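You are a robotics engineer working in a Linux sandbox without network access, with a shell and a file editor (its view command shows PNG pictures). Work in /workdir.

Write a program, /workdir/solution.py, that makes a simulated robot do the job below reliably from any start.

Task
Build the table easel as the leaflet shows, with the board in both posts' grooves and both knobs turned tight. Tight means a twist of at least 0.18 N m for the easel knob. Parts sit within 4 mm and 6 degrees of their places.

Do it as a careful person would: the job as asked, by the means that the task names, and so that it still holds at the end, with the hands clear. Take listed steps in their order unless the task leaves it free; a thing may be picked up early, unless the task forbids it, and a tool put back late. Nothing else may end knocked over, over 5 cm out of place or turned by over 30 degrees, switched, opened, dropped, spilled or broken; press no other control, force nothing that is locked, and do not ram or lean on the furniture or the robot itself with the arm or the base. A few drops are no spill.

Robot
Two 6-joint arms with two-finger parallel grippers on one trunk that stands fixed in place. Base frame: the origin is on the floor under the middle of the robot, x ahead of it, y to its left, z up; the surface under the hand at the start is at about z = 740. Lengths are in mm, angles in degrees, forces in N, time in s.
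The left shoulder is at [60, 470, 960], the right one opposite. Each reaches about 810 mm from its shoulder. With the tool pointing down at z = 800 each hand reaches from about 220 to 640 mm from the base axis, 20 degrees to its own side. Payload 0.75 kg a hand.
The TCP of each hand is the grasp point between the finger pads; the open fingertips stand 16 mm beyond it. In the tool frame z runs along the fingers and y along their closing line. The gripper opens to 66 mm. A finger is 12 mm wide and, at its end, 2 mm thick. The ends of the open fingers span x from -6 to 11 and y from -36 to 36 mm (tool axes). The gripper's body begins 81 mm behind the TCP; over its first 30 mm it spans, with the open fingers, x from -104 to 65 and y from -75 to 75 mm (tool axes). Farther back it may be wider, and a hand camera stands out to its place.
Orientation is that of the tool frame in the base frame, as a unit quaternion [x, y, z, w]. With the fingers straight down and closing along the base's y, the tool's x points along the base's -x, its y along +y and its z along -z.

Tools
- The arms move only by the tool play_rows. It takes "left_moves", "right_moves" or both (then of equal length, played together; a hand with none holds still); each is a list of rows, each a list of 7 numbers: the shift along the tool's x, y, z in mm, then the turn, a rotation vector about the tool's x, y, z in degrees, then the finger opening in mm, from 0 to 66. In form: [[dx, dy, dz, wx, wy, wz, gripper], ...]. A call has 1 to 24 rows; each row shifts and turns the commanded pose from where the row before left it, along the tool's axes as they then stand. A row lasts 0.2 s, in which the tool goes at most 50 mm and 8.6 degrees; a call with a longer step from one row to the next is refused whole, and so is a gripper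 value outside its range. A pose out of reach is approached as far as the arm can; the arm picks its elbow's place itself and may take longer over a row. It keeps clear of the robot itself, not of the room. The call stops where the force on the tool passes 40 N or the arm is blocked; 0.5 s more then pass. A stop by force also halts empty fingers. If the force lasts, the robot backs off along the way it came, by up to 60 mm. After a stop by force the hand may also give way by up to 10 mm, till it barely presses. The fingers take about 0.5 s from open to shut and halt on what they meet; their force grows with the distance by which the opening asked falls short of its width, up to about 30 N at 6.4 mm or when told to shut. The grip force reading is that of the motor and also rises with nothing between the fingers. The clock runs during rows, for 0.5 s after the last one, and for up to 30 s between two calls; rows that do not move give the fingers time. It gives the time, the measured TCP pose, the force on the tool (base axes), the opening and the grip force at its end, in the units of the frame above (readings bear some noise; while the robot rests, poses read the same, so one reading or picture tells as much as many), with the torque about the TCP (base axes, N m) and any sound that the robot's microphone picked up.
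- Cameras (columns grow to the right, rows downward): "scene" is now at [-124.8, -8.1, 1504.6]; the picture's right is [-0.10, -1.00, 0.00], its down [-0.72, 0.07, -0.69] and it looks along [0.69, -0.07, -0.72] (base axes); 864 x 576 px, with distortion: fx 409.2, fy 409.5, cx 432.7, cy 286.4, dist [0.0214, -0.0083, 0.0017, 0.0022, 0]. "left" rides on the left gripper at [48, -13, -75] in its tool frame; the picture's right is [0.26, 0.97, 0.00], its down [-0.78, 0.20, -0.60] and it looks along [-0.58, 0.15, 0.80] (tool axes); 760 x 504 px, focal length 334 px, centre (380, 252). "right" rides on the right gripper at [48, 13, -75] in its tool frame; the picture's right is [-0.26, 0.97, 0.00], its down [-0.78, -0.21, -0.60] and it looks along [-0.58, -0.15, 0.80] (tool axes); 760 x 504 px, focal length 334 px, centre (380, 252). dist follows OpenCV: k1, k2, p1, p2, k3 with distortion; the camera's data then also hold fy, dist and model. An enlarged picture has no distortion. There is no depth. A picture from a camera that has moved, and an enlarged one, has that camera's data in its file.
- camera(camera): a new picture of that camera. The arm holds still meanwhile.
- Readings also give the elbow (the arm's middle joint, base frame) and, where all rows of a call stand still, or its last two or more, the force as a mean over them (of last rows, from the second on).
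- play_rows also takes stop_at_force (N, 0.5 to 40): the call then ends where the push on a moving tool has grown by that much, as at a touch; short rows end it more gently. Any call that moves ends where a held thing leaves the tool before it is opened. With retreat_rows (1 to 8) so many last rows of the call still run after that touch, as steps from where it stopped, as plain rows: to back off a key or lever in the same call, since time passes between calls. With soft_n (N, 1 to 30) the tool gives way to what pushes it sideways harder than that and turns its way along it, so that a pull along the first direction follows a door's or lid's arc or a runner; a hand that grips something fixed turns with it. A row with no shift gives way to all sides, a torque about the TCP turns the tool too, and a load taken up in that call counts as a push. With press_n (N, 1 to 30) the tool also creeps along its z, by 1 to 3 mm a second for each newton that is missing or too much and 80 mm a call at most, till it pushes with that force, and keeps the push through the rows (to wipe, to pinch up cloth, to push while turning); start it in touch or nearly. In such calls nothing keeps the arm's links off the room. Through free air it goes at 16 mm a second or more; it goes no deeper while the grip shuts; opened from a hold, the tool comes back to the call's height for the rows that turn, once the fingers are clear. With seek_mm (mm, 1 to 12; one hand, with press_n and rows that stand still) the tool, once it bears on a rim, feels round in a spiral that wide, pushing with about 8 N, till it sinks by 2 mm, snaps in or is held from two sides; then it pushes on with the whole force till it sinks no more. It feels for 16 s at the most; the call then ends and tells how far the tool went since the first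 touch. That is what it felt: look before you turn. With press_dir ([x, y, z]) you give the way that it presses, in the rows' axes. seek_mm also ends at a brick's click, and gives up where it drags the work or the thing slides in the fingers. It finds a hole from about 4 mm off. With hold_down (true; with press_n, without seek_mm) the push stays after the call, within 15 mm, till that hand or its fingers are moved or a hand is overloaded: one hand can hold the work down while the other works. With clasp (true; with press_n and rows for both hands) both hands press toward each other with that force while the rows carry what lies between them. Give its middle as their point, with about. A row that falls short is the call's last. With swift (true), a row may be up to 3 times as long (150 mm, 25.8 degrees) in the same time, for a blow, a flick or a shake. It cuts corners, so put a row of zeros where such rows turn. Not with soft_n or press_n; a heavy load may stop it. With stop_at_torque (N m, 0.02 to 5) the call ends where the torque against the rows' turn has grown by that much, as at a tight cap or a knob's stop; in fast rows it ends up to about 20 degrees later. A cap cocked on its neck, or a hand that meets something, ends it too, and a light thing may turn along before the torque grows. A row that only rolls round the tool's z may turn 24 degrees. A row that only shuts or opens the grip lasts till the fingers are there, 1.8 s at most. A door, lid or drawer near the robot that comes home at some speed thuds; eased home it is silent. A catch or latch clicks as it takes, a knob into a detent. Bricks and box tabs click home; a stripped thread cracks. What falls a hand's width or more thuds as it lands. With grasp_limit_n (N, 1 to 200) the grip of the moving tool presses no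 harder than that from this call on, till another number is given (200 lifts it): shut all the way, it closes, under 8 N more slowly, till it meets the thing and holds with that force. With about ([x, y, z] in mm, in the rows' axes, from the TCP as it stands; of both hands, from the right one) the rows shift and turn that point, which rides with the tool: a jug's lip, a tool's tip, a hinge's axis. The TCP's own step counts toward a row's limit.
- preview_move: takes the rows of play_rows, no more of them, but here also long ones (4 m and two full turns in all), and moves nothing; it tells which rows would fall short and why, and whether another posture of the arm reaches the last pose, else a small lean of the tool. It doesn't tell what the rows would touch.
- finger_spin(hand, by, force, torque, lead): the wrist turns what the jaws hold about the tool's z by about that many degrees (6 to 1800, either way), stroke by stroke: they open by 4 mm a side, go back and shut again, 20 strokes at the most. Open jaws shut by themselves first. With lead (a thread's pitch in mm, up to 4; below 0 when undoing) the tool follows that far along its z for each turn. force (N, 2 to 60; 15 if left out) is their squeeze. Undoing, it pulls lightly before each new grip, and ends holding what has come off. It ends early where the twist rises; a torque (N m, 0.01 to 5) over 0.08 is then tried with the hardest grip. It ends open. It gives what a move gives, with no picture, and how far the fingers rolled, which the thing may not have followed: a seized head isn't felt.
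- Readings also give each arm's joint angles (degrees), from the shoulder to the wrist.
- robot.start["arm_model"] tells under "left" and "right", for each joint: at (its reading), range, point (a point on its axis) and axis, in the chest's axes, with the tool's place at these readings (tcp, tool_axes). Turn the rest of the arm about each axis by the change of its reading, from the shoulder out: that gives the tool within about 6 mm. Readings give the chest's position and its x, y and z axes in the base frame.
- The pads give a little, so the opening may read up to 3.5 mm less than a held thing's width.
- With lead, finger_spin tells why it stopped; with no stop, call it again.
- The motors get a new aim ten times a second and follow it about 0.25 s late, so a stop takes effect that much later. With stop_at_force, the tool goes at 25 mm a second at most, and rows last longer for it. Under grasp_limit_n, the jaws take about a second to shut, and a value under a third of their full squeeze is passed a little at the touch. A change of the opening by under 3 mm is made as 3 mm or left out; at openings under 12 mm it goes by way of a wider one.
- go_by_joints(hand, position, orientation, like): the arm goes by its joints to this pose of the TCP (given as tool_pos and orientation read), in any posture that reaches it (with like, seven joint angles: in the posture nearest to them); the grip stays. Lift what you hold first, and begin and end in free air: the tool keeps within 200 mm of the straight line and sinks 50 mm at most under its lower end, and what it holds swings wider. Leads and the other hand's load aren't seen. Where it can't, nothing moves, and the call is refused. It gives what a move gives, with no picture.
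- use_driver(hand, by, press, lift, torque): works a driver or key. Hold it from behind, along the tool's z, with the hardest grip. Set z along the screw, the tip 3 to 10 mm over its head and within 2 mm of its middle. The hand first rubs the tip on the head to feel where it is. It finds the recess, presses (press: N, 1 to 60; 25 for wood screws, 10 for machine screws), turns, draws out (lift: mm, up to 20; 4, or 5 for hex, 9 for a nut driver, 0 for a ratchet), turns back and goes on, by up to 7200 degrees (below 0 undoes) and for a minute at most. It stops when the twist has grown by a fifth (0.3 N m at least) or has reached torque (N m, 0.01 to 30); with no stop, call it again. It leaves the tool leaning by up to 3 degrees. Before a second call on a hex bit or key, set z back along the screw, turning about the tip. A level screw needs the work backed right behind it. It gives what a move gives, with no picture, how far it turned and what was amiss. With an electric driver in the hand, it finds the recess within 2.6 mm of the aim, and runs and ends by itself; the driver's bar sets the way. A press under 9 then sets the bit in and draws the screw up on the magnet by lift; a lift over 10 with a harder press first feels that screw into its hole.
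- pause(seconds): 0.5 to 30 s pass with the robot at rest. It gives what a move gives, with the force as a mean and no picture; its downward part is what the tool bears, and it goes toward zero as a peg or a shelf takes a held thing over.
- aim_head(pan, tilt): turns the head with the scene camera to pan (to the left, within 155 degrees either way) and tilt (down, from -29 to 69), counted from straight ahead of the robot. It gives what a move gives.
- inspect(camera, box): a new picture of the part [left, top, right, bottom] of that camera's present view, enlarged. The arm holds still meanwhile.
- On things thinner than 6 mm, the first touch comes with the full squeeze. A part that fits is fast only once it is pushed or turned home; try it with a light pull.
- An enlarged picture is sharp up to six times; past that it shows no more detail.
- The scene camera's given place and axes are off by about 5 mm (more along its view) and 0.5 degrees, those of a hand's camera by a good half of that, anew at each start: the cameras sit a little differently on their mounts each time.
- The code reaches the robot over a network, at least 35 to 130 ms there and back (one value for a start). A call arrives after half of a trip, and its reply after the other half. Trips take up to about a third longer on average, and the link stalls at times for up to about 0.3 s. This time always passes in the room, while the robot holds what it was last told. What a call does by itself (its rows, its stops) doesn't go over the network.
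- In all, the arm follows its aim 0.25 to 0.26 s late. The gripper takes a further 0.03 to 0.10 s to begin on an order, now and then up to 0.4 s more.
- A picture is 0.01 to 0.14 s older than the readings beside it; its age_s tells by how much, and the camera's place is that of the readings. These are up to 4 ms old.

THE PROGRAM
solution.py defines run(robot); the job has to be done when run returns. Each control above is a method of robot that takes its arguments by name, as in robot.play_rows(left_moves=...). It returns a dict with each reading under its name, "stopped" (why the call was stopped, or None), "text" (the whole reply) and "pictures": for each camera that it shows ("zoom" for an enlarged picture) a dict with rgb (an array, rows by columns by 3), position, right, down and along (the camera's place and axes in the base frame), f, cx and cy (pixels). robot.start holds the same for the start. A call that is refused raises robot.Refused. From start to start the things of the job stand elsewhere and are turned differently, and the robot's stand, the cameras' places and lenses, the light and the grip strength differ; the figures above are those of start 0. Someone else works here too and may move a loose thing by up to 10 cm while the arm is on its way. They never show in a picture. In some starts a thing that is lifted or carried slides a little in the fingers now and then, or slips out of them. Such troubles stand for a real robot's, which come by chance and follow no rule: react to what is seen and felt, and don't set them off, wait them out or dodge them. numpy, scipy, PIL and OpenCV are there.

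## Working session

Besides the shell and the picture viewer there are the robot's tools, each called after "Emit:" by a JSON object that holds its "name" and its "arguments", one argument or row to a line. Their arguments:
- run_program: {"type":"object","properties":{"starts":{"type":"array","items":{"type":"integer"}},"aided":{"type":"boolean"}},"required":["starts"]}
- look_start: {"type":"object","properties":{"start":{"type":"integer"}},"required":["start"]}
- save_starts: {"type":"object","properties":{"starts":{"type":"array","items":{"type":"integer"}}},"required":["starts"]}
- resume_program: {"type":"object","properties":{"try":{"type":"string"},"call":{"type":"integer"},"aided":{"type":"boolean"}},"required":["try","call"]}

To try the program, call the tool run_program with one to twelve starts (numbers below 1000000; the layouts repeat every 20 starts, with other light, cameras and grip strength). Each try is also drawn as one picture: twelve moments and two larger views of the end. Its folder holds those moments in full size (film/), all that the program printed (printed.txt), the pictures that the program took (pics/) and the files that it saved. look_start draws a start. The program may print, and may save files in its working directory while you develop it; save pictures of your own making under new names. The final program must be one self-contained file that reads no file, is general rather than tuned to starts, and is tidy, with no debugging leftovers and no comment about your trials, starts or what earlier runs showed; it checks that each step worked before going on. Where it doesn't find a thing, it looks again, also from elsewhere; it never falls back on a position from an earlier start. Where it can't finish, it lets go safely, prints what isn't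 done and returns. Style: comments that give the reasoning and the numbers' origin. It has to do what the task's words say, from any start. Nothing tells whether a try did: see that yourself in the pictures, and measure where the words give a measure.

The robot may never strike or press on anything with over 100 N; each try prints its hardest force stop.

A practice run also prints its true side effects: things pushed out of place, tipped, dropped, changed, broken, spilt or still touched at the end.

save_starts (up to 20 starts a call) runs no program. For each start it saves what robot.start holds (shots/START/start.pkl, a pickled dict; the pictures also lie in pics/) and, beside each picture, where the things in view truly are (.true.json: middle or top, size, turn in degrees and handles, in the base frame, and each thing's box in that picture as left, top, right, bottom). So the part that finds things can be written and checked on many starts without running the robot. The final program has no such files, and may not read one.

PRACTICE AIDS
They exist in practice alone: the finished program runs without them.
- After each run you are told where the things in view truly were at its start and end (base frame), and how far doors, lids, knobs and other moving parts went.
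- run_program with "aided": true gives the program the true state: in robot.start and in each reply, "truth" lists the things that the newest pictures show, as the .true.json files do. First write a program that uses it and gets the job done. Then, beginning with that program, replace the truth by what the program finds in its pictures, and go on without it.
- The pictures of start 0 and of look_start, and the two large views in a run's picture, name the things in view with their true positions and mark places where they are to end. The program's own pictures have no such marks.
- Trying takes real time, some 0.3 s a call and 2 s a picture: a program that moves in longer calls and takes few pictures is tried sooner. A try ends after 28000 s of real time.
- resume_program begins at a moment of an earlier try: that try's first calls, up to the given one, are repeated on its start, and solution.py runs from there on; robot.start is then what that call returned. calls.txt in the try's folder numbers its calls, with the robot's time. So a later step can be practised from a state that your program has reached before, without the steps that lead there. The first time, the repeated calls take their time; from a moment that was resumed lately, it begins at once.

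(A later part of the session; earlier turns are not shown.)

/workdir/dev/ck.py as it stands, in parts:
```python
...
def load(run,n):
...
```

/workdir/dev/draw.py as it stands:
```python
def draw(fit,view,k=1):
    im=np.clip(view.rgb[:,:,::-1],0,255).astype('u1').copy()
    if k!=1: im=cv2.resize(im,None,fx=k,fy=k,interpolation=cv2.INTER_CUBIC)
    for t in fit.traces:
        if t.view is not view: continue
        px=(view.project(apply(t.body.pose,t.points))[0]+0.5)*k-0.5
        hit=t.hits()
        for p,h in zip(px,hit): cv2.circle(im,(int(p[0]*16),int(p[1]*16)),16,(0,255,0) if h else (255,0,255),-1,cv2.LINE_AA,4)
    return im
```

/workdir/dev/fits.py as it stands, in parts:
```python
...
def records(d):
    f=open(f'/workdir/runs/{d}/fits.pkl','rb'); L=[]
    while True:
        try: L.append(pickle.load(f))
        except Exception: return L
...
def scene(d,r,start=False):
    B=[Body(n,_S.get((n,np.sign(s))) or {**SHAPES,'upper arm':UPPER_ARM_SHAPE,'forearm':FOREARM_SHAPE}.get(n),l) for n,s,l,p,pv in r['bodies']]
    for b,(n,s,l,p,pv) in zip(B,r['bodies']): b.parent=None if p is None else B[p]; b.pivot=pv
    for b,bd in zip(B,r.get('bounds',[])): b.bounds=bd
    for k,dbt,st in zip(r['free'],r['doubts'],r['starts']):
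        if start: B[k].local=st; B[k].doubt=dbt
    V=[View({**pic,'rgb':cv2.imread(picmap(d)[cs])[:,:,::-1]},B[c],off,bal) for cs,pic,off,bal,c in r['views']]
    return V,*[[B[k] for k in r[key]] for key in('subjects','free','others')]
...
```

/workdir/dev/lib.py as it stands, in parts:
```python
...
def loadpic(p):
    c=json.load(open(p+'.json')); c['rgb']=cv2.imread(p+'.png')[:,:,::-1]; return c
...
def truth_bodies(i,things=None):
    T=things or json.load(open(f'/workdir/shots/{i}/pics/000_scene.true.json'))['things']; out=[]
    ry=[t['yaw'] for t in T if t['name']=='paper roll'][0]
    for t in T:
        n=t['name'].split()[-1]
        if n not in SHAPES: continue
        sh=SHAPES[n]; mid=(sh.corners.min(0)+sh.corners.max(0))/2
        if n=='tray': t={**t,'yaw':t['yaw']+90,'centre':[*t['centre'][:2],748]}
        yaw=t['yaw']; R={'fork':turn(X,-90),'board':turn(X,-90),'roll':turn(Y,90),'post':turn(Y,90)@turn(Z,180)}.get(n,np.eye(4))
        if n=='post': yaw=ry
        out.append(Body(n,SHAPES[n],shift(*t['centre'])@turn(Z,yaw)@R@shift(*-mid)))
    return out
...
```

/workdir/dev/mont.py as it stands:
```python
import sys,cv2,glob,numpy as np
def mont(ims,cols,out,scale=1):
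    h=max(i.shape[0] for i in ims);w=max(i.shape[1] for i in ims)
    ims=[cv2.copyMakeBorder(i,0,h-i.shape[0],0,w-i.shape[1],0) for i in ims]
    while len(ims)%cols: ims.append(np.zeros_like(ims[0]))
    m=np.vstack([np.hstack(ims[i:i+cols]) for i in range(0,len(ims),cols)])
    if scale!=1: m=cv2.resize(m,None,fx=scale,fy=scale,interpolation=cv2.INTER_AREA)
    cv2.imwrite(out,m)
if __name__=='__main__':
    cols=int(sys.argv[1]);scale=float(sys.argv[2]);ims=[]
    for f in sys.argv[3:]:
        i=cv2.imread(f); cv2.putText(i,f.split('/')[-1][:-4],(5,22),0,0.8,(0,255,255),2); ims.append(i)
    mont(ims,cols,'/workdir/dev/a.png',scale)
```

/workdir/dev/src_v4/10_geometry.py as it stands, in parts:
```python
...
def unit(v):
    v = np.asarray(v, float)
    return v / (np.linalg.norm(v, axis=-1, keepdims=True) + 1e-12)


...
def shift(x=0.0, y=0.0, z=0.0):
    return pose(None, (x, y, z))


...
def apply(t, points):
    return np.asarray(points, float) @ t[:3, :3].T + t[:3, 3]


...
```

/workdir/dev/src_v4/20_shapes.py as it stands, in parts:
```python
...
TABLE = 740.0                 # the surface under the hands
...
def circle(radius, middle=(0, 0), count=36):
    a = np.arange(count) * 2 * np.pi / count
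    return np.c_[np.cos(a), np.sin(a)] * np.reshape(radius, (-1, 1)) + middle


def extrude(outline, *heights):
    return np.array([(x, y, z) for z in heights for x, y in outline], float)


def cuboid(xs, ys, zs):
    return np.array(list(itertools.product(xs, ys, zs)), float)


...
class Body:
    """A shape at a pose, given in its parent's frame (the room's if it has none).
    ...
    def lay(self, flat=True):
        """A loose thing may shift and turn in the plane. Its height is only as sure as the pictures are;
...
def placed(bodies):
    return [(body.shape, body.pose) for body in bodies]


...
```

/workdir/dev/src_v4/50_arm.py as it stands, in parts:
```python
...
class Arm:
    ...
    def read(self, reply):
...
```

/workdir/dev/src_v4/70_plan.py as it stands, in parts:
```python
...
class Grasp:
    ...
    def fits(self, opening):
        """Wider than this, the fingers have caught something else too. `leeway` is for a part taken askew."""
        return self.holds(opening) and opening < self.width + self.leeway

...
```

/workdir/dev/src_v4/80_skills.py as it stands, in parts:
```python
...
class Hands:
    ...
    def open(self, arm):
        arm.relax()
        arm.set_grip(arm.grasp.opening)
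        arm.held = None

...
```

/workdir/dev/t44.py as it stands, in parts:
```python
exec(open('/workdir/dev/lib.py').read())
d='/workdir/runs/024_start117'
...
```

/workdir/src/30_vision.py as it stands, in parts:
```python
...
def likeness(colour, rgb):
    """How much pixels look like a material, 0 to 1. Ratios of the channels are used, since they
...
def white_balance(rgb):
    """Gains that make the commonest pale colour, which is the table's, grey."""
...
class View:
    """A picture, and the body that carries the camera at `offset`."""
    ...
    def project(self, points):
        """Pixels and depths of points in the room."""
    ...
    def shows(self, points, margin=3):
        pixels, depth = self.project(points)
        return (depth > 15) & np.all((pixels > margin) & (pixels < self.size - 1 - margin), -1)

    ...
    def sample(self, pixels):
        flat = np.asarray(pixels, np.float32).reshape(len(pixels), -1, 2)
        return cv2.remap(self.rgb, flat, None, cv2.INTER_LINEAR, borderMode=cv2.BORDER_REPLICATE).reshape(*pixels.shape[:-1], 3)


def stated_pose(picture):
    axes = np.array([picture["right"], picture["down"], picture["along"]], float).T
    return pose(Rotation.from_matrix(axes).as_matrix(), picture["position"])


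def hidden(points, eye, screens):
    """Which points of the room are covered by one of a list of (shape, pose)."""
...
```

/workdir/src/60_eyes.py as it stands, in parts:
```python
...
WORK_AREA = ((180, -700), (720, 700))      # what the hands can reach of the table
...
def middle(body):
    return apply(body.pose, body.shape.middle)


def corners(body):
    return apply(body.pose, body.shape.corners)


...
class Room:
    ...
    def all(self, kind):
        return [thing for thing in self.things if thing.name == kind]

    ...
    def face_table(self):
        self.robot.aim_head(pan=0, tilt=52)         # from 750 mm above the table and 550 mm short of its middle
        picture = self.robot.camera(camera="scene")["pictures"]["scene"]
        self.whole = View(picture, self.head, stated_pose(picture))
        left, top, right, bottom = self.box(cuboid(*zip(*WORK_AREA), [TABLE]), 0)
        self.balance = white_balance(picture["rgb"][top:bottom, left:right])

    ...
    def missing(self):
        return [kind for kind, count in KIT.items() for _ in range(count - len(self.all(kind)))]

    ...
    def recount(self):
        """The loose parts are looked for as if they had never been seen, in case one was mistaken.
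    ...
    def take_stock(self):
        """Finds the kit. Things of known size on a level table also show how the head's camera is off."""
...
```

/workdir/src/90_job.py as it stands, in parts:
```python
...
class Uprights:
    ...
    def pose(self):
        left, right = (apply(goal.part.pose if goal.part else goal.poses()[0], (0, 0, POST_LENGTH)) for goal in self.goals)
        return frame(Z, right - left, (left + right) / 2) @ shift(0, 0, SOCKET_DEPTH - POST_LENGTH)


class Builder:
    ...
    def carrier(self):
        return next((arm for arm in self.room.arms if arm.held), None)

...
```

```bash
cd /workdir; cat > dev/t45.py <<'E'
"""colour classes on many starts' scene pictures; share of each part's top that has its colour"""
exec(open('/workdir/dev/lib.py').read())
COL=dict(wood=(60,130,200),blue=(255,0,0),green=(0,140,0),yellow=(0,255,255),red=(0,0,255),white=(255,255,255),tray=(200,170,120))
rows=[]; ims={}
for i in map(int,sys.argv[1:]):
    p=loadpic(f'/workdir/shots/{i}/pics/000_scene'); w=View(p,Body('h'),stated_pose(p))
    px=w.project(cuboid(*zip(*WORK_AREA),[TABLE]))[0]; l,t=np.maximum(px.min(0),0).astype(int); r,b=px.max(0).astype(int)
    bal=white_balance(p['rgb'][t:b,l:r]); v=View(p,Body('h'),stated_pose(p),bal)
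    B=truth_bodies(i); res={}
    for body in B:
        m=np.zeros(v.rgb.shape[:2],np.uint8); cv2.fillConvexPoly(m,np.int32(cv2.convexHull(np.float32(v.project(apply(body.pose,body.shape.bulk))[0]))+.5),1)
        m=cv2.erode(m,np.ones((5,5)))>0
        if m.sum()>3: res.setdefault(body.name,[]).append(likeness(body.shape.colour,v.rgb)[m].mean())
    clip=(p['rgb'][t:b,l:r].max(-1)>245).mean()
    s={k:round(float(min(x)),2) for k,x in res.items()}
    print(i,'bal',bal,'clip %.2f'%clip,'level',int(np.median(p['rgb'][t:b,l:r])),s)
    px=v.project(np.vstack([corners(x) for x in B]))[0]; l,t=np.maximum(px.min(0)-8,0).astype(int); r,b=(px.max(0)+8).astype(int)
    o=np.zeros(v.rgb.shape)
    for c,bgr in COL.items(): o+=likeness(c,v.rgb)[...,None]*bgr
    ims[i]=np.hstack([cv2.resize(np.uint8(x[t:b,l:r]),(480,150)) for x in(p['rgb'][:,:,::-1],np.clip(o,0,255))])
    cv2.putText(ims[i],str(i),(2,14),0,.5,(0,0,255),2)
pickle.dump(ims,open('/workdir/dev/ims.pkl','wb'))
E
OMP_NUM_THREADS=1 python3 dev/t45.py $(seq 201 240) | cut -c1-230
```

```text
201 bal [0.99 0.98 1.03] clip 0.04 level 118 {'base': 0.93, 'fork': 0.76, 'post': 0.86, 'cup': 0.59, 'board': 0.89, 'rail': 0.77, 'roll': 0.96, 'knob': 0.78, 'tray': 0.48}
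202 bal [0.98 0.98 1.04] clip 0.00 level 121 {'base': 1.0, 'fork': 0.95, 'post': 0.87, 'cup': 1.0, 'board': 0.96, 'rail': 0.84, 'roll': 0.98, 'knob': 1.0, 'tray': 0.54}
203 bal [0.99 0.97 1.04] clip 0.00 level 99 {'base': 0.99, 'fork': 0.95, 'post': 0.88, 'cup': 0.92, 'board': 0.97, 'rail': 0.91, 'roll': 0.96, 'knob': 0.94, 'tray': 0.53}
204 bal [0.97 0.99 1.04] clip 0.00 level 100 {'base': 0.95, 'fork': 0.91, 'post': 0.5, 'cup': 0.85, 'board': 0.91, 'rail': 0.45, 'roll': 0.78, 'knob': 0.64, 'tray': 0.51}
205 bal [0.98 0.97 1.05] clip 0.00 level 112 {'base': 0.98, 'fork': 0.95, 'post': 0.94, 'cup': 0.87, 'board': 0.93, 'rail': 0.98, 'roll': 0.98, 'knob': 1.0, 'tray': 0.49}
206 bal [0.98 0.98 1.04] clip 0.01 level 82 {'base': 1.0, 'fork': 0.99, 'post': 0.93, 'cup': 0.95, 'board': 0.99, 'rail': 0.98, 'roll': 0.76, 'knob': 0.98, 'tray': 0.54}
207 bal [0.98 0.98 1.04] clip 0.03 level 138 {'base': 0.98, 'fork': 0.84, 'post': 0.87, 'cup': 0.87, 'board': 0.9, 'rail': 0.83, 'roll': 0.99, 'knob': 0.86, 'tray': 0.5}
208 bal [0.96 1.   1.04] clip 0.01 level 104 {'base': 0.96, 'fork': 0.97, 'post': 0.79, 'cup': 0.89, 'board': 0.97, 'rail': 0.95, 'roll': 0.95, 'knob': 0.83, 'tray': 0.52}
209 bal [0.94 0.98 1.09] clip 0.00 level 108 {'base': 0.96, 'fork': 0.9, 'post': 0.7, 'cup': 0.78, 'board': 0.92, 'rail': 0.69, 'roll': 0.94, 'knob': 0.92, 'tray': 0.5}
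210 bal [0.96 0.99 1.05] clip 0.00 level 120 {'base': 0.99, 'fork': 0.94, 'post': 0.75, 'cup': 0.94, 'board': 0.95, 'rail': 0.95, 'roll': 1.0, 'knob': 0.92, 'tray': 0.5}
211 bal [0.94 0.98 1.09] clip 0.04 level 148 {'base': 0.99, 'fork': 0.96, 'post': 0.96, 'cup': 0.96, 'board': 0.95, 'rail': 0.97, 'roll': 0.97, 'knob': 0.91, 'tray': 0.53}
212 bal [0.99 0.98 1.03] clip 0.00 level 88 {'base': 0.97, 'fork': 0.97, 'post': 0.78, 'cup': 0.92, 'board': 0.98, 'rail': 0.83, 'roll': 0.97, 'knob': 0.99, 'tray': 0.52}
213 bal [0.94 0.99 1.07] clip 0.00 level 93 {'base': 1.0, 'fork': 0.98, 'post': 0.88, 'cup': 0.97, 'board': 0.98, 'rail': 0.92, 'roll': 0.98, 'knob': 1.0, 'tray': 0.51}
214 bal [1.01 0.99 1.  ] clip 0.01 level 139 {'base': 0.93, 'fork': 0.69, 'post': 0.69, 'cup': 0.69, 'board': 0.89, 'rail': 0.77, 'roll': 0.97, 'knob': 0.69, 'tray': 0.5}
215 bal [0.99 0.99 1.02] clip 0.00 level 150 {'base': 1.0, 'fork': 0.96, 'post': 0.97, 'cup': 0.92, 'board': 0.99, 'rail': 0.96, 'roll': 0.99, 'knob': 0.99, 'tray': 0.53}
216 bal [0.97 0.99 1.04] clip 0.03 level 126 {'base': 0.98, 'fork': 0.96, 'post': 0.79, 'cup': 0.9, 'board': 0.95, 'rail': 0.82, 'roll': 0.95, 'knob': 0.94, 'tray': 0.52}
217 bal [1.02 0.98 1.  ] clip 0.00 level 82 {'base': 0.98, 'fork': 0.97, 'post': 0.77, 'cup': 0.97, 'board': 1.0, 'rail': 0.75, 'roll': 0.92, 'knob': 0.94, 'tray': 0.54}
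218 bal [1.05 0.98 0.97] clip 0.00 level 131 {'base': 0.97, 'fork': 0.98, 'post': 0.36, 'cup': 0.95, 'board': 0.96, 'rail': 0.36, 'roll': 0.81, 'knob': 0.78, 'tray': 0.52}
219 bal [0.95 1.   1.06] clip 0.03 level 99 {'base': 1.0, 'fork': 0.98, 'post': 1.0, 'cup': 0.58, 'board': 0.99, 'rail': 0.99, 'roll': 0.97, 'knob': 1.0, 'tray': 0.5}
220 bal [1.03 0.99 0.99] clip 0.02 level 135 {'base': 1.0, 'fork': 0.9, 'post': 0.98, 'cup': 0.91, 'board': 0.96, 'rail': 0.99, 'roll': 0.99, 'knob': 1.0, 'tray': 0.52}
221 bal [1.   0.97 1.02] clip 0.00 level 117 {'base': 0.95, 'fork': 0.91, 'post': 0.67, 'cup': 0.85, 'board': 0.94, 'rail': 0.64, 'roll': 0.9, 'knob': 0.85, 'tray': 0.54}
222 bal [0.91 0.99 1.1 ] clip 0.01 level 123 {'base': 0.95, 'fork': 0.62, 'post': 0.45, 'cup': 0.61, 'board': 0.78, 'rail': 0.44, 'roll': 0.8, 'knob': 0.61, 'tray': 0.48}
223 bal [0.98 0.99 1.03] clip 0.00 level 91 {'base': 0.95, 'fork': 0.84, 'post': 0.88, 'cup': 0.84, 'board': 0.85, 'rail': 0.87, 'roll': 0.94, 'knob': 0.63, 'tray': 0.5}
224 bal [0.97 0.98 1.05] clip 0.00 level 131 {'base': 1.0, 'fork': 0.97, 'post': 0.87, 'cup': 0.96, 'board': 1.0, 'rail': 0.93, 'roll': 0.99, 'knob': 1.0, 'tray': 0.54}
225 bal [0.94 1.01 1.06] clip 0.00 level 83 {'base': 0.99, 'fork': 0.93, 'post': 0.95, 'cup': 0.9, 'board': 0.96, 'rail': 0.94, 'roll': 0.98, 'knob': 1.0, 'tray': 0.53}
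226 bal [0.96 0.99 1.06] clip 0.00 level 118 {'base': 0.99, 'fork': 0.98, 'post': 0.61, 'cup': 0.96, 'board': 1.0, 'rail': 0.6, 'roll': 0.87, 'knob': 0.81, 'tray': 0.52}
227 bal [1. 1. 1.] clip 0.02 level 131 {'base': 0.99, 'fork': 0.88, 'post': 0.89, 'cup': 0.9, 'board': 0.91, 'rail': 0.96, 'roll': 0.99, 'knob': 1.0, 'tray': 0.51}
228 bal [0.96 1.   1.04] clip 0.00 level 120 {'base': 0.97, 'fork': 0.85, 'post': 0.67, 'cup': 0.86, 'board': 0.92, 'rail': 0.76, 'roll': 0.97, 'knob': 0.96, 'tray': 0.51}
229 bal [0.92 0.99 1.09] clip 0.02 level 88 {'base': 0.98, 'fork': 0.91, 'post': 0.87, 'cup': 0.9, 'board': 0.91, 'rail': 0.92, 'roll': 0.95, 'knob': 0.94, 'tray': 0.51}
230 bal [0.96 0.99 1.05] clip 0.00 level 112 {'base': 0.89, 'fork': 0.94, 'post': 0.66, 'cup': 0.91, 'board': 0.98, 'rail': 0.65, 'roll': 0.87, 'knob': 0.92, 'tray': 0.53}
231 bal [1. 1. 1.] clip 0.00 level 82 {'base': 1.0, 'fork': 0.96, 'post': 0.99, 'cup': 0.99, 'board': 0.96, 'rail': 1.0, 'roll': 0.98, 'knob': 1.0, 'tray': 0.52}
232 bal [1.01 0.99 1.  ] clip 0.00 level 75 {'base': 0.95, 'fork': 0.9, 'post': 0.47, 'cup': 0.87, 'board': 0.95, 'rail': 0.49, 'roll': 0.79, 'knob': 0.7, 'tray': 0.52}
233 bal [0.98 0.98 1.05] clip 0.01 level 106 {'base': 1.0, 'fork': 0.95, 'post': 0.95, 'cup': 0.9, 'board': 0.98, 'rail': 0.96, 'roll': 0.97, 'knob': 0.98, 'tray': 0.51}
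234 bal [0.95 0.99 1.07] clip 0.00 level 117 {'base': 1.0, 'fork': 0.97, 'post': 0.88, 'cup': 0.97, 'board': 0.98, 'rail': 0.87, 'roll': 0.98, 'knob': 1.0, 'tray': 0.54}
235 bal [1.   0.98 1.02] clip 0.00 level 101 {'base': 0.96, 'fork': 0.81, 'post': 0.81, 'cup': 0.66, 'board': 0.92, 'rail': 0.78, 'roll': 0.98, 'knob': 0.76, 'tray': 0.51}
236 bal [0.98 0.98 1.04] clip 0.00 level 99 {'base': 0.99, 'fork': 0.95, 'post': 0.73, 'cup': 0.97, 'board': 0.97, 'rail': 0.86, 'roll': 1.0, 'knob': 0.98, 'tray': 0.53}
237 bal [0.97 0.99 1.05] clip 0.00 level 64 {'base': 0.91, 'fork': 0.85, 'post': 0.62, 'cup': 0.85, 'board': 0.94, 'rail': 0.58, 'roll': 0.74, 'knob': 0.39, 'tray': 0.48}
238 bal [1.05 0.98 0.98] clip 0.00 level 106 {'base': 0.99, 'fork': 0.87, 'post': 0.73, 'cup': 0.81, 'board': 0.79, 'rail': 0.82, 'roll': 0.99, 'knob': 0.99, 'tray': 0.5}
239 bal [0.96 1.   1.04] clip 0.00 level 148 {'base': 0.98, 'fork': 0.88, 'post': 0.68, 'cup': 0.72, 'board': 0.95, 'rail': 0.71, 'roll': 0.76, 'knob': 0.98, 'tray': 0.53}
240 bal [0.97 0.99 1.04] clip 0.00 level 124 {'base': 0.99, 'fork': 0.93, 'post': 0.78, 'cup': 0.84, 'board': 0.92, 'rail': 0.84, 'roll': 0.98, 'knob': 0.96, 'tray': 0.51}
```

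```bash
cd /workdir; python3 - <<'E'
import pickle,numpy as np,cv2
ims=pickle.load(open('dev/ims.pkl','rb'))
k=[201,207,211,216,219,220,229,237,218,222,232,239,214,206,227,217]
cv2.imwrite('dev/a.png',np.vstack([np.hstack([ims[a],ims[b]]) for a,b in zip(k[::2],k[1::2])]))
E
```

```text
(no output)
```

View /workdir/dev/a.png

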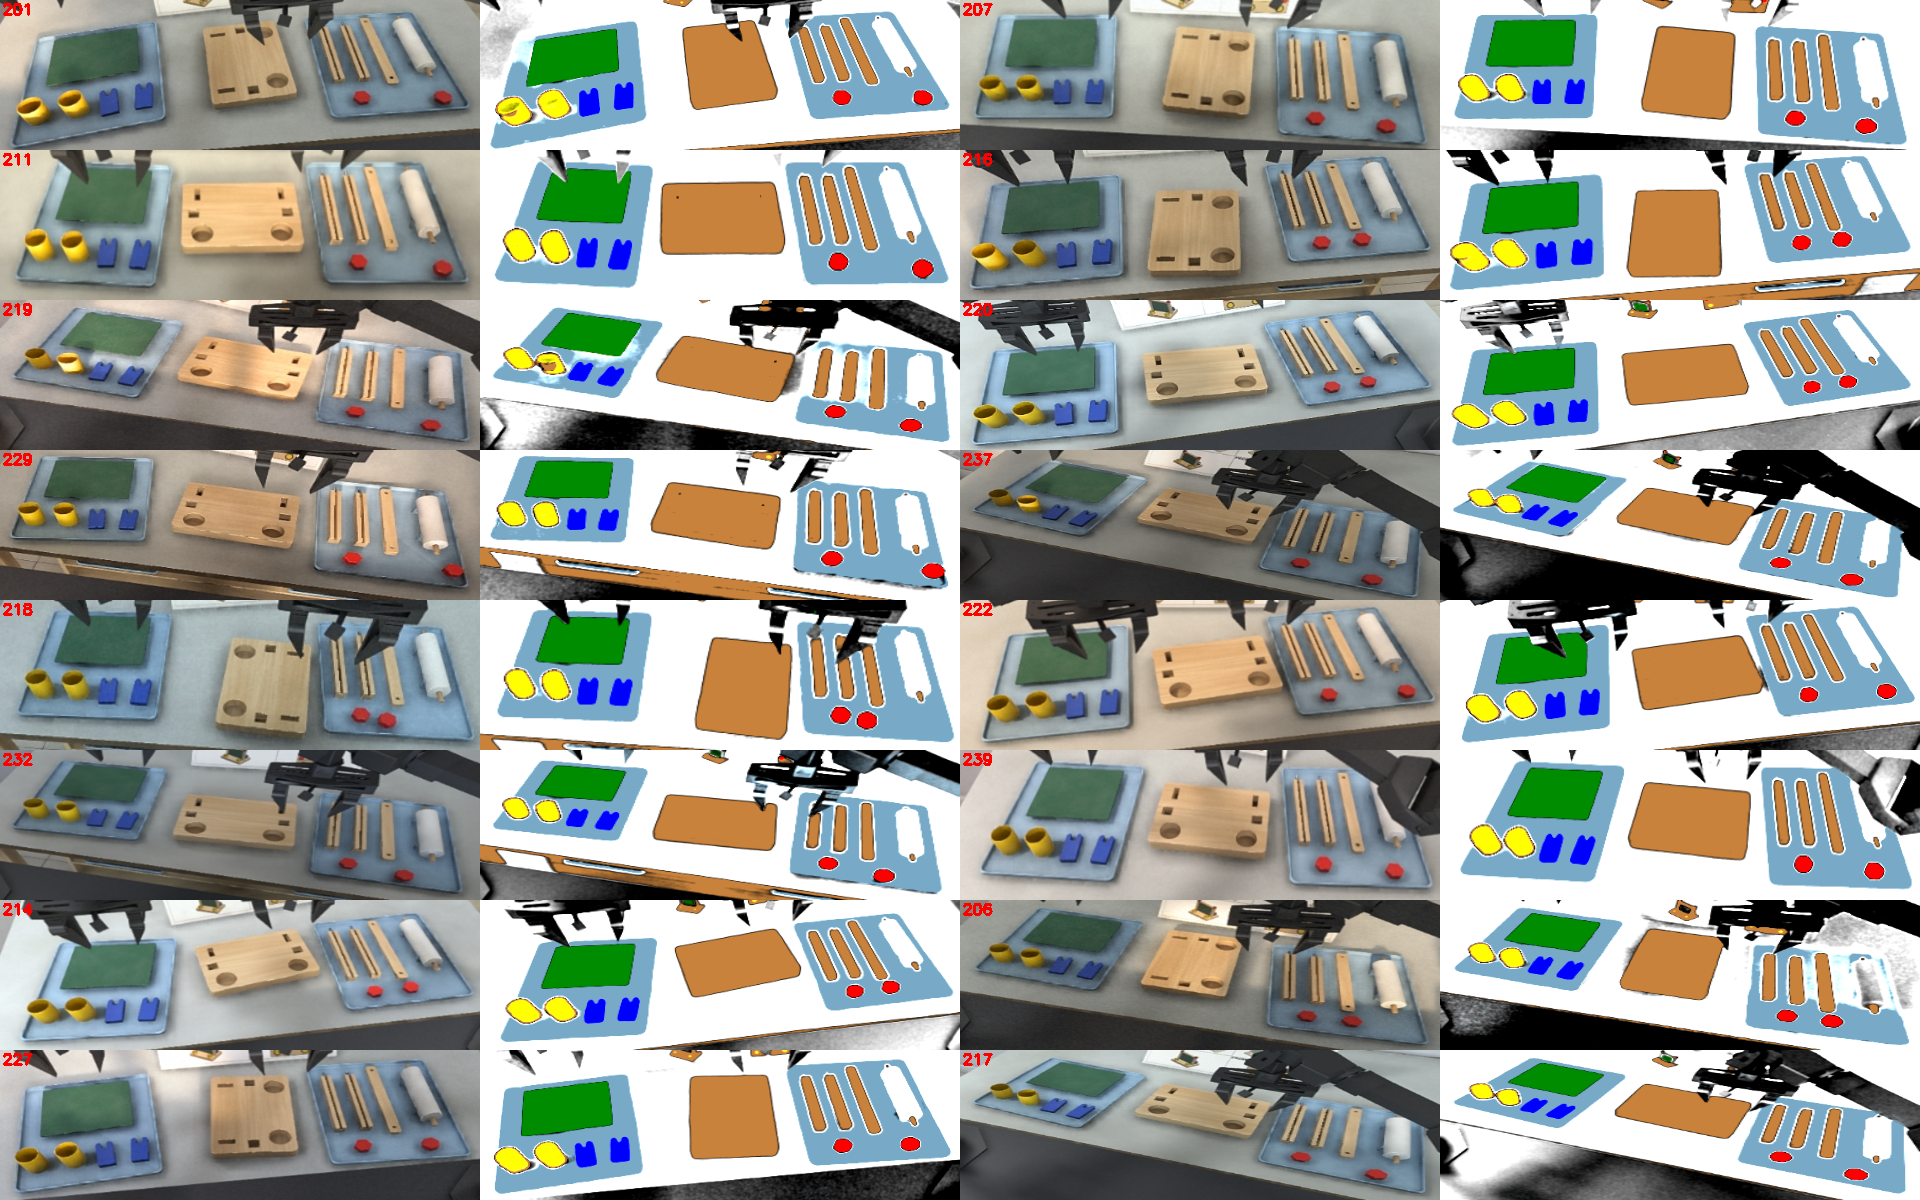

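```bash
cd /workdir; cat > dev/t46.py <<'E'
"""take_stock and recount on a saved start's scene picture (enlarged by interpolation)"""
exec(open('/workdir/dev/lib.py').read())
import time
note=lambda *a: None
trace_fit=lambda *a:None
for i in sys.argv[1:]:
    st=pickle.load(open(f'/workdir/shots/{i}/start.pkl','rb')); P=st['pictures']['scene']
    class R:
        Refused=Exception; start=st; n=0
        def aim_head(s,**k): pass
        def camera(s,camera): return dict(pictures={camera:st['pictures'][camera]})
        def inspect(s,camera,box):
            R.n+=1
            l,t,r,b=box; z=864/(r-l)
            K=np.array([[P['f'],0,P['cx']-.5],[0,P['fy'],P['cy']-.5],[0,0,1]]); K2=np.array([[P['f']*z,0,(P['cx']-l)*z-.5],[0,P['f']*z,(P['cy']-t)*z-.5],[0,0,1]])
            m=cv2.initUndistortRectifyMap(K,np.array(P['dist'],float),None,K2,(864,576),cv2.CV_32FC1)
            q={k:P[k] for k in('position','right','down','along')}; q.update(rgb=cv2.remap(np.ascontiguousarray(P['rgb']),*m,cv2.INTER_CUBIC),f=P['f']*z,cx=(P['cx']-l)*z,cy=(P['cy']-t)*z)
            return dict(pictures=dict(zoom=q))
    room=Room(R()); room.face_table(); T=truth_bodies(int(i))
    def show(tag):
        print(i,tag,R.n,'missing',room.missing(),'lost',[x.name for x in room.lost],[(x.name,int(min(np.linalg.norm(middle(x)-middle(y)) for y in T if y.name==x.name))) for x in room.things],flush=True)
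    room.take_stock(); show('stock'); room.recount(); show('recount')
    a,b=room.all('rail')[:1],room.all('post')[:1]
    if a and b:
        a,b=a[0],b[0]; d=middle(a)-middle(b); d[2]=0; a.pose=shift(*-d)@a.pose; b.pose=shift(*d)@b.pose; a.lay(); b.lay(); show('swapped'); room.recount(); show('recount')
E
OMP_NUM_THREADS=1 timeout 550 python3 -u dev/t46.py 207 227 219 206 | cut -c1-330
```

```text
207 stock 26 missing [] lost [] [('tray', 12), ('tray', 9), ('base', 9), ('board', 6), ('roll', 12), ('rail', 11), ('post', 11), ('fork', 8), ('fork', 8), ('cup', 9), ('cup', 9), ('knob', 12), ('knob', 11), ('post', 12)]
207 recount 57 missing [] lost [] [('tray', 12), ('tray', 9), ('base', 9), ('roll', 12), ('rail', 12), ('fork', 9), ('fork', 8), ('knob', 12), ('knob', 11), ('board', 6), ('post', 11), ('cup', 9), ('cup', 9), ('post', 12)]
207 swapped 57 missing [] lost [] [('tray', 12), ('tray', 9), ('base', 9), ('roll', 12), ('rail', 114), ('fork', 9), ('fork', 8), ('knob', 12), ('knob', 11), ('board', 6), ('post', 57), ('cup', 9), ('cup', 9), ('post', 12)]
207 recount 89 missing [] lost [] [('tray', 12), ('tray', 9), ('base', 9), ('roll', 12), ('rail', 12), ('fork', 9), ('fork', 8), ('knob', 12), ('knob', 11), ('board', 6), ('cup', 9), ('cup', 9), ('post', 12), ('post', 11)]
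227 stock 35 missing ['board', 'fork', 'fork'] lost [] [('tray', 1), ('tray', 4), ('base', 2), ('roll', 3), ('rail', 3), ('cup', 1), ('cup', 0), ('knob', 3), ('knob', 2), ('post', 1), ('post', 3)]
227 recount 71 missing ['board'] lost [] [('tray', 1), ('tray', 4), ('base', 2), ('roll', 3), ('rail', 3), ('fork', 0), ('fork', 0), ('knob', 2), ('knob', 3), ('cup', 1), ('post', 1), ('post', 3), ('cup', 4)]
227 swapped 71 missing ['board'] lost [] [('tray', 1), ('tray', 4), ('base', 2), ('roll', 3), ('rail', 111), ('fork', 0), ('fork', 0), ('knob', 2), ('knob', 3), ('cup', 1), ('post', 58), ('post', 3), ('cup', 4)]
227 recount 105 missing ['board'] lost [] [('tray', 1), ('tray', 4), ('base', 2), ('roll', 3), ('rail', 3), ('fork', 0), ('fork', 0), ('knob', 2), ('knob', 3), ('cup', 1), ('post', 3), ('cup', 4), ('post', 1)]
219 stock 31 missing [] lost [] [('tray', 3), ('tray', 7), ('base', 4), ('board', 4), ('roll', 4), ('rail', 3), ('fork', 5), ('fork', 6), ('cup', 5), ('cup', 10), ('knob', 3), ('knob', 4), ('post', 4), ('post', 4)]
219 recount 55 missing [] lost [] [('tray', 3), ('tray', 7), ('base', 4), ('roll', 4), ('rail', 3), ('fork', 5), ('fork', 5), ('cup', 5), ('knob', 3), ('knob', 4), ('cup', 10), ('post', 4), ('post', 4), ('board', 4)]
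219 swapped 55 missing [] lost [] [('tray', 3), ('tray', 7), ('base', 4), ('roll', 4), ('rail', 60), ('fork', 5), ('fork', 5), ('cup', 5), ('knob', 3), ('knob', 4), ('cup', 10), ('post', 57), ('post', 4), ('board', 4)]
219 recount 80 missing [] lost [] [('tray', 3), ('tray', 7), ('base', 4), ('roll', 4), ('rail', 3), ('fork', 5), ('fork', 5), ('cup', 5), ('knob', 3), ('knob', 4), ('cup', 10), ('post', 4), ('board', 4), ('post', 5)]
206 stock 35 missing ['roll'] lost [] [('tray', 8), ('tray', 3), ('base', 2), ('board', 7), ('rail', 9), ('post', 8), ('fork', 1), ('fork', 3), ('cup', 3), ('cup', 6), ('knob', 9), ('knob', 7), ('post', 5)]
206 recount 73 missing ['roll'] lost [] [('tray', 8), ('tray', 3), ('base', 2), ('rail', 9), ('post', 8), ('fork', 1), ('fork', 3), ('knob', 9), ('knob', 7), ('board', 7), ('cup', 3), ('cup', 5), ('post', 5)]
206 swapped 73 missing ['roll'] lost [] [('tray', 8), ('tray', 3), ('base', 2), ('rail', 59), ('post', 58), ('fork', 1), ('fork', 3), ('knob', 9), ('knob', 7), ('board', 7), ('cup', 3), ('cup', 5), ('post', 5)]
206 recount 114 missing ['roll'] lost [] [('tray', 8), ('tray', 3), ('base', 2), ('rail', 9), ('post', 8), ('fork', 1), ('fork', 3), ('knob', 9), ('knob', 7), ('board', 7), ('cup', 3), ('post', 5), ('cup', 9)]
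```

```bash
cd /workdir; cat > dev/t47.py <<'E'
exec(open('/workdir/dev/lib.py').read())
COL=dict(wood=(60,130,200),blue=(255,0,0),green=(0,140,0),yellow=(0,255,255),red=(0,0,255),white=(255,255,255),tray=(200,170,120))
rows=[]
for i in (206,219,201):
    p=loadpic(f'/workdir/shots/{i}/pics/000_scene'); w=View(p,Body('h'),stated_pose(p))
    px=w.project(cuboid(*zip(*WORK_AREA),[TABLE]))[0]; l,t=np.maximum(px.min(0),0).astype(int); r,b=px.max(0).astype(int)
    bal=white_balance(p['rgb'][t:b,l:r]); B=truth_bodies(i)
    px=w.project(np.vstack([corners(x) for x in B]))[0]; l,t=np.maximum(px.min(0)-8,0).astype(int); r,b=(px.max(0)+8).astype(int)
    ims=[p['rgb'][:,:,::-1]]
    for g in (1,1.06,1.1):
        v=View(p,Body('h'),stated_pose(p),bal*(1/g,1,g)); o=np.zeros(v.rgb.shape)
        for c,bgr in COL.items(): o+=likeness(c,v.rgb)[...,None]*bgr
        ims.append(np.clip(o,0,255))
    ims=[cv2.resize(np.uint8(x[t:b,l:r]),(800,230)) for x in ims]
    rows+=[np.hstack(ims[:2]),np.hstack(ims[2:])]
cv2.imwrite('/workdir/dev/a.png',np.vstack(rows))
E
OMP_NUM_THREADS=1 python3 dev/t47.py
```

```text
(no output)
```

View /workdir/dev/a.png

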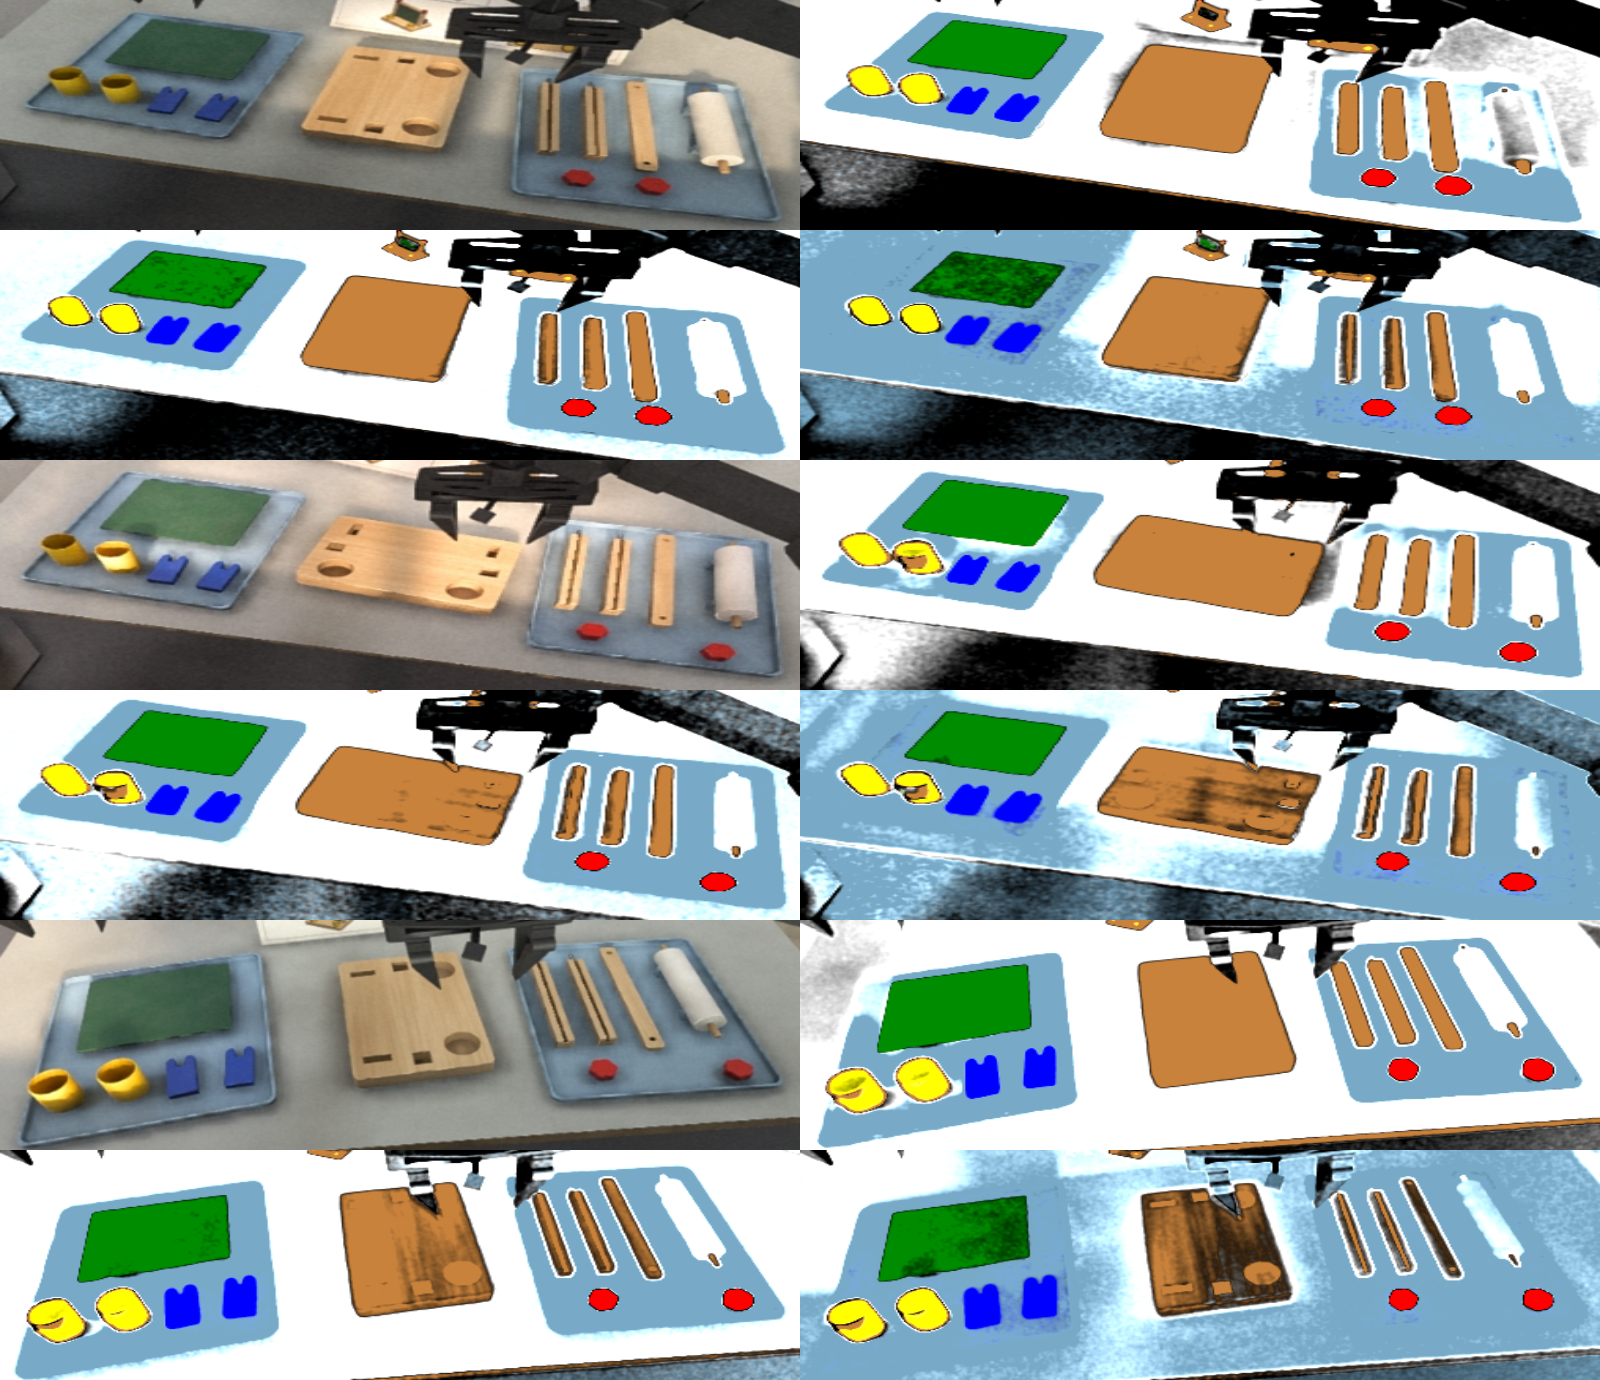

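```bash
cd /workdir; sed -n 1,60p dev/fits.py; cat dev/logger.py
```

```text
"""fits.py RUN_DIR n [n ...] : redraws recorded fits into dev/a.png"""
exec(open('/workdir/dev/lib.py').read())
note=lambda *a:None
def records(d):
    f=open(f'/workdir/runs/{d}/fits.pkl','rb'); L=[]
    while True:
        try: L.append(pickle.load(f))
        except Exception: return L
_maps={}
def picmap(d):
    if d not in _maps:
        c=f'/workdir/runs/{d}/map.pkl'
        if not os.path.exists(c): pickle.dump({int(cv2.imread(p)[::8,::8].sum()):p for p in glob.glob(f'/workdir/runs/{d}/pics/*.png')},open(c,'wb'))
        _maps[d]=pickle.load(open(c,'rb'))
    return _maps[d]
_S={('finger',s):finger_shape(s) for s in(-1,1)}|{('tool',s):palm_shape(s) for s in(-1,1)}
def scene(d,r,start=False):
    B=[Body(n,_S.get((n,np.sign(s))) or {**SHAPES,'upper arm':UPPER_ARM_SHAPE,'forearm':FOREARM_SHAPE}.get(n),l) for n,s,l,p,pv in r['bodies']]
    for b,(n,s,l,p,pv) in zip(B,r['bodies']): b.parent=None if p is None else B[p]; b.pivot=pv
    for b,bd in zip(B,r.get('bounds',[])): b.bounds=bd
    for k,dbt,st in zip(r['free'],r['doubts'],r['starts']):
        if start: B[k].local=st; B[k].doubt=dbt
    V=[View({**pic,'rgb':cv2.imread(picmap(d)[cs])[:,:,::-1]},B[c],off,bal) for cs,pic,off,bal,c in r['views']]
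    return V,*[[B[k] for k in r[key]] for key in('subjects','free','others')]
def paint(fit,views,label=''):
    ims=[]
    for v in views:
        im=np.clip(v.rgb[:,:,::-1],0,255).astype('u1').copy()
        for t in fit.traces:
            if t.view is v:
                for p,h in zip(v.project(apply(t.body.pose,t.points))[0],t.hits()): cv2.circle(im,(int(p[0]*16),int(p[1]*16)),16,(0,255,0) if h else (255,0,255),-1,cv2.LINE_AA,4)
        cv2.putText(im,label,(5,22),0,0.8,(0,255,255),2); ims.append(im)
    return ims
if __name__=='__main__':
    d=sys.argv[1]; R=records(d); ims=[]
    for n in sys.argv[2:]:
        r=[r for r in R if r['n']<=int(n.rstrip('as')) and (r['tag']!='')==('a' in n)][-1]; V,*rest=scene(d,r,'s' in n); fit=Fit(V,*rest); ims+=paint(fit,V,str(r['n']))
        print(r['n'],' '.join('%s %.2f'%(b.name,fit.firmness(b)) for b in dict.fromkeys(t.body for t in fit.traces)))
    mont(ims,2,'/workdir/dev/a.png',1 if len(ims)<5 else 0.8)

# ---- development only: record every call ----
import pickle as _pk, sys as _sys, time as _tm, base64 as _b64, traceback as _tb
np.set_printoptions(precision=2,suppress=True,linewidth=220,legacy='1.25')
class _Rec:
    def __init__(s,robot):
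        s._r=robot; s.Refused=robot.Refused; s.start=robot.start; s._f=open('log.pkl','wb'); s.n=_N0; s._put('start',{},robot.start)
    def _put(s,n,k,r):
        if isinstance(r,dict): r={**r,'pictures':{c:{a:b for a,b in p.items() if a!='rgb'} for c,p in r.get('pictures',{}).items()}}
        _pk.dump((n,k,r),s._f); s._f.flush()
    def __getattr__(s,n):
        def call(**k):
            s.n+=1
            try: r=getattr(s._r,n)(**k)
            except s.Refused as e:
                s.n-=1; note('REFUSED',n,str(e)[:200]); raise
            s._put(n,k,r)
            if r.get('stopped'): note('STOPPED',n,r['stopped'])
            if 'sound' in r and r['sound']: note('SOUND',r['sound'])
            return r
        return call
_vi=View.__init__; _fi=Fit.__init__
def _v(s,picture,carrier,offset=np.eye(4),balance=(1,1,1)):
    _vi(s,picture,carrier,offset,balance); s._d=(int(np.asarray(picture['rgb'])[::8,::8].sum()),{a:b for a,b in picture.items() if a!='rgb'},offset,balance)
def _f(s,views,subjects,free,others=()):
    s._d=(list(views),list(subjects),list(others),[b.doubt for b in free]); _fi(s,views,subjects,free,others)
View.__init__=_v; Fit.__init__=_f; _ff=None
def trace_fit(fit,tag=''):
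    global _ff
    _ff=_ff or open('fits.pkl','wb'); views,subjects,others,doubts=fit._d
    B=list(dict.fromkeys(x for b in subjects+others+fit.free+[v.carrier for v in views] for x in b.lineage())); ix=lambda l:[B.index(b) for b in l]
    _pk.dump(dict(n=_rec.n,tag=tag,views=[(*v._d,B.index(v.carrier)) for v in views],subjects=ix(subjects),others=ix(others),free=ix(fit.free),doubts=doubts,starts=fit.starts,
        bodies=[(b.name,float(b.shape.middle[1] if b.name=='finger' else -b.shape.solids[3].middle[1]) if b.name in('finger','tool') else 0,b.local,B.index(b.parent) if b.parent else None,b.pivot) for b in B],bounds=[b.bounds for b in B]),_ff); _ff.flush()
    note('      fit',tag,' '.join('%s %.2f'%(b.name,fit.firmness(b)) for b in dict.fromkeys(t.body for t in fit.traces) if fit.lengths([b])[1]>20 and fit.firmness(b)<0.65),'|',*[fit.moved(b) for b in fit.free if b.name in('tool','head')],'|',*['%.2f'%fit.support([b for b in subjects if b.name!='finger' and not(b.parent and b.parent.name=='tool')],[v]) for v in views[:3]])
def checkpoint(B):
    R=B.room; T=R.things; ix=lambda t:T.index(t) if t in T else None
    d=dict(n=_rec.n,things=[(t.name,t.local if t.parent in T else t.pose,ix(t.parent),t.play,t.pivot) for t in T],bounds=[t.bounds for t in T],tight=[g.tight for g in B.goals],head=R.head.local,goals=[ix(g.part) for g in B.goals],
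           arms=[{k:getattr(a,k) for k in('errors','covariance','trails','balance','grip','aim','q')}|dict(cam=a.camera.local) for a in R.arms])
    _pk.dump(d,open('ck%03d.pkl'%_rec.n,'wb')); note('CHECKPOINT')
def restore(robot):
    B=Builder(robot); R=B.room; d=_pk.loads(_b64.b64decode(_CK)); R.head.local=d['head']
    for a,s in zip(R.arms,d['arms']):
        a.camera.local=s.pop('cam'); a.__dict__.update(s); a.update_bodies()
    R.things=[Body(n,SHAPES[n],l) for n,l,*_ in d['things']]
    for t,(n,l,p,play,pivot) in zip(R.things,d['things']): t.parent=None if p is None else R.things[p]; t.play=t.doubt=play; t.pivot=pivot
    R.face_table(); B.list_goals()
    for t in R.things:
        if not t.parent: t.lay()
    for g,k,tight in zip(B.goals,d['goals'],d['tight']):
        if k is not None: g.seat(R.things[k],B.base); g.tight=tight
    return B
_run=run
def run(robot):
    global _out,_rec,note
    _rec=_Rec(robot); _out=open('notes.txt','w'); t0=_tm.time()
    def note(*a): print('[%d]'%_rec.n,*a,file=_out,flush=True)
    try:
        if 'experiment' in globals(): experiment(restore(_rec) if _CK else Builder(_rec))
        elif _CK: B=restore(_rec); B.prepare=lambda: None; B.build()
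        else: _run(_rec)
    except Exception as e:
        note(_tb.format_exc()); print('CRASH',repr(e)[:200])
    finally: print('calls %d wall %.0f s'%(_rec.n,_tm.time()-t0))
```

```bash
cd /workdir; cat > dev/t48.py <<'E'
"""tints (r-b, r+b) of the roll's pixels in recorded views"""
exec(open('/workdir/dev/fits.py').read().split("if __name__")[0])
for d in sys.argv[1:]:
    R=[r for r in records(d) if not r['tag']]; out={}
    for r in R[:70:2]:
        V,S,F,O=scene(d,r)
        roll=[b for b in S if b.name=='roll']
        for v in V:
            if not roll: continue
            pts=apply(roll[0].pose,extrude(circle(21.5),*range(-70,71,10))); n=unit(pts-apply(roll[0].pose,extrude(circle(0.01),*range(-70,71,10))))
            ok=v.shows(pts)&((n*unit(v.pose[:3,3]-pts)).sum(1)>.35)&~hidden(pts,v.pose[:3,3],placed(O))
            if ok.sum()>20:
                l=np.log(v.sample(v.project(pts[ok])[0])+8.); key='head' if v.carrier.name=='head' else 'cam%+d'%np.sign(v.carrier.local[1,3])
                out.setdefault(key,[]).append(l[:,0]-l[:,2])
    print(d,{k:np.percentile(np.concatenate(x),(10,50,90)).round(2).tolist() for k,x in sorted(out.items())},flush=True)
E
(OMP_NUM_THREADS=1 python3 -u dev/t48.py 024_start102 024_start103 024_start104 024_start105 024_start107 024_start108 &  OMP_NUM_THREADS=1 python3 -u dev/t48.py 024_start110 024_start113 024_start116 024_start117 024_start118 023_start95; wait) 2>&1 | cut -c1-200
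```

```text
024_start102 {'cam+1': [-0.04, 0.0, 0.05], 'cam-1': [-0.18, -0.01, 0.02], 'head': [0.0, 0.0, 0.04]}
024_start110 {'cam+1': [-0.03, 0.0, 0.03], 'cam-1': [-0.09, 0.0, 0.03], 'head': [-0.02, -0.0, 0.08]}
024_start113 {'cam+1': [-0.0, 0.01, 0.04], 'cam-1': [-0.14, 0.0, 0.02], 'head': [0.0, 0.01, 0.05]}
024_start103 {'cam+1': [-0.01, 0.01, 0.05], 'cam-1': [-0.19, 0.0, 0.03], 'head': [0.0, 0.02, 0.06]}
024_start104 {'cam+1': [-0.0, 0.01, 0.03], 'cam-1': [-0.13, 0.02, 0.03], 'head': [0.01, 0.02, 0.03]}
024_start116 {'cam+1': [-0.04, 0.02, 0.1], 'cam-1': [-0.05, 0.05, 0.1], 'head': [-0.0, 0.04, 0.1]}
024_start117 {'cam+1': [-0.03, 0.0, 0.08], 'head': [0.0, 0.0, 0.03]}
024_start105 {'cam+1': [-0.06, 0.01, 0.1], 'cam-1': [-0.12, 0.09, 0.14], 'head': [0.0, 0.0, 0.11]}
024_start118 {'cam+1': [-0.05, -0.0, 0.02], 'cam-1': [-0.18, 0.0, 0.02], 'head': [-0.03, -0.0, 0.03]}
024_start107 {'cam+1': [-0.02, 0.0, 0.09], 'cam-1': [-0.05, -0.02, 0.06], 'head': [-0.0, 0.01, 0.08]}
023_start95 {'cam+1': [-0.01, 0.01, 0.06], 'cam-1': [-0.13, 0.0, 0.02], 'head': [-0.02, -0.0, 0.02]}
024_start108 {'cam+1': [-0.02, 0.01, 0.05], 'cam-1': [-0.07, 0.03, 0.07], 'head': [-0.0, 0.01, 0.04]}
```

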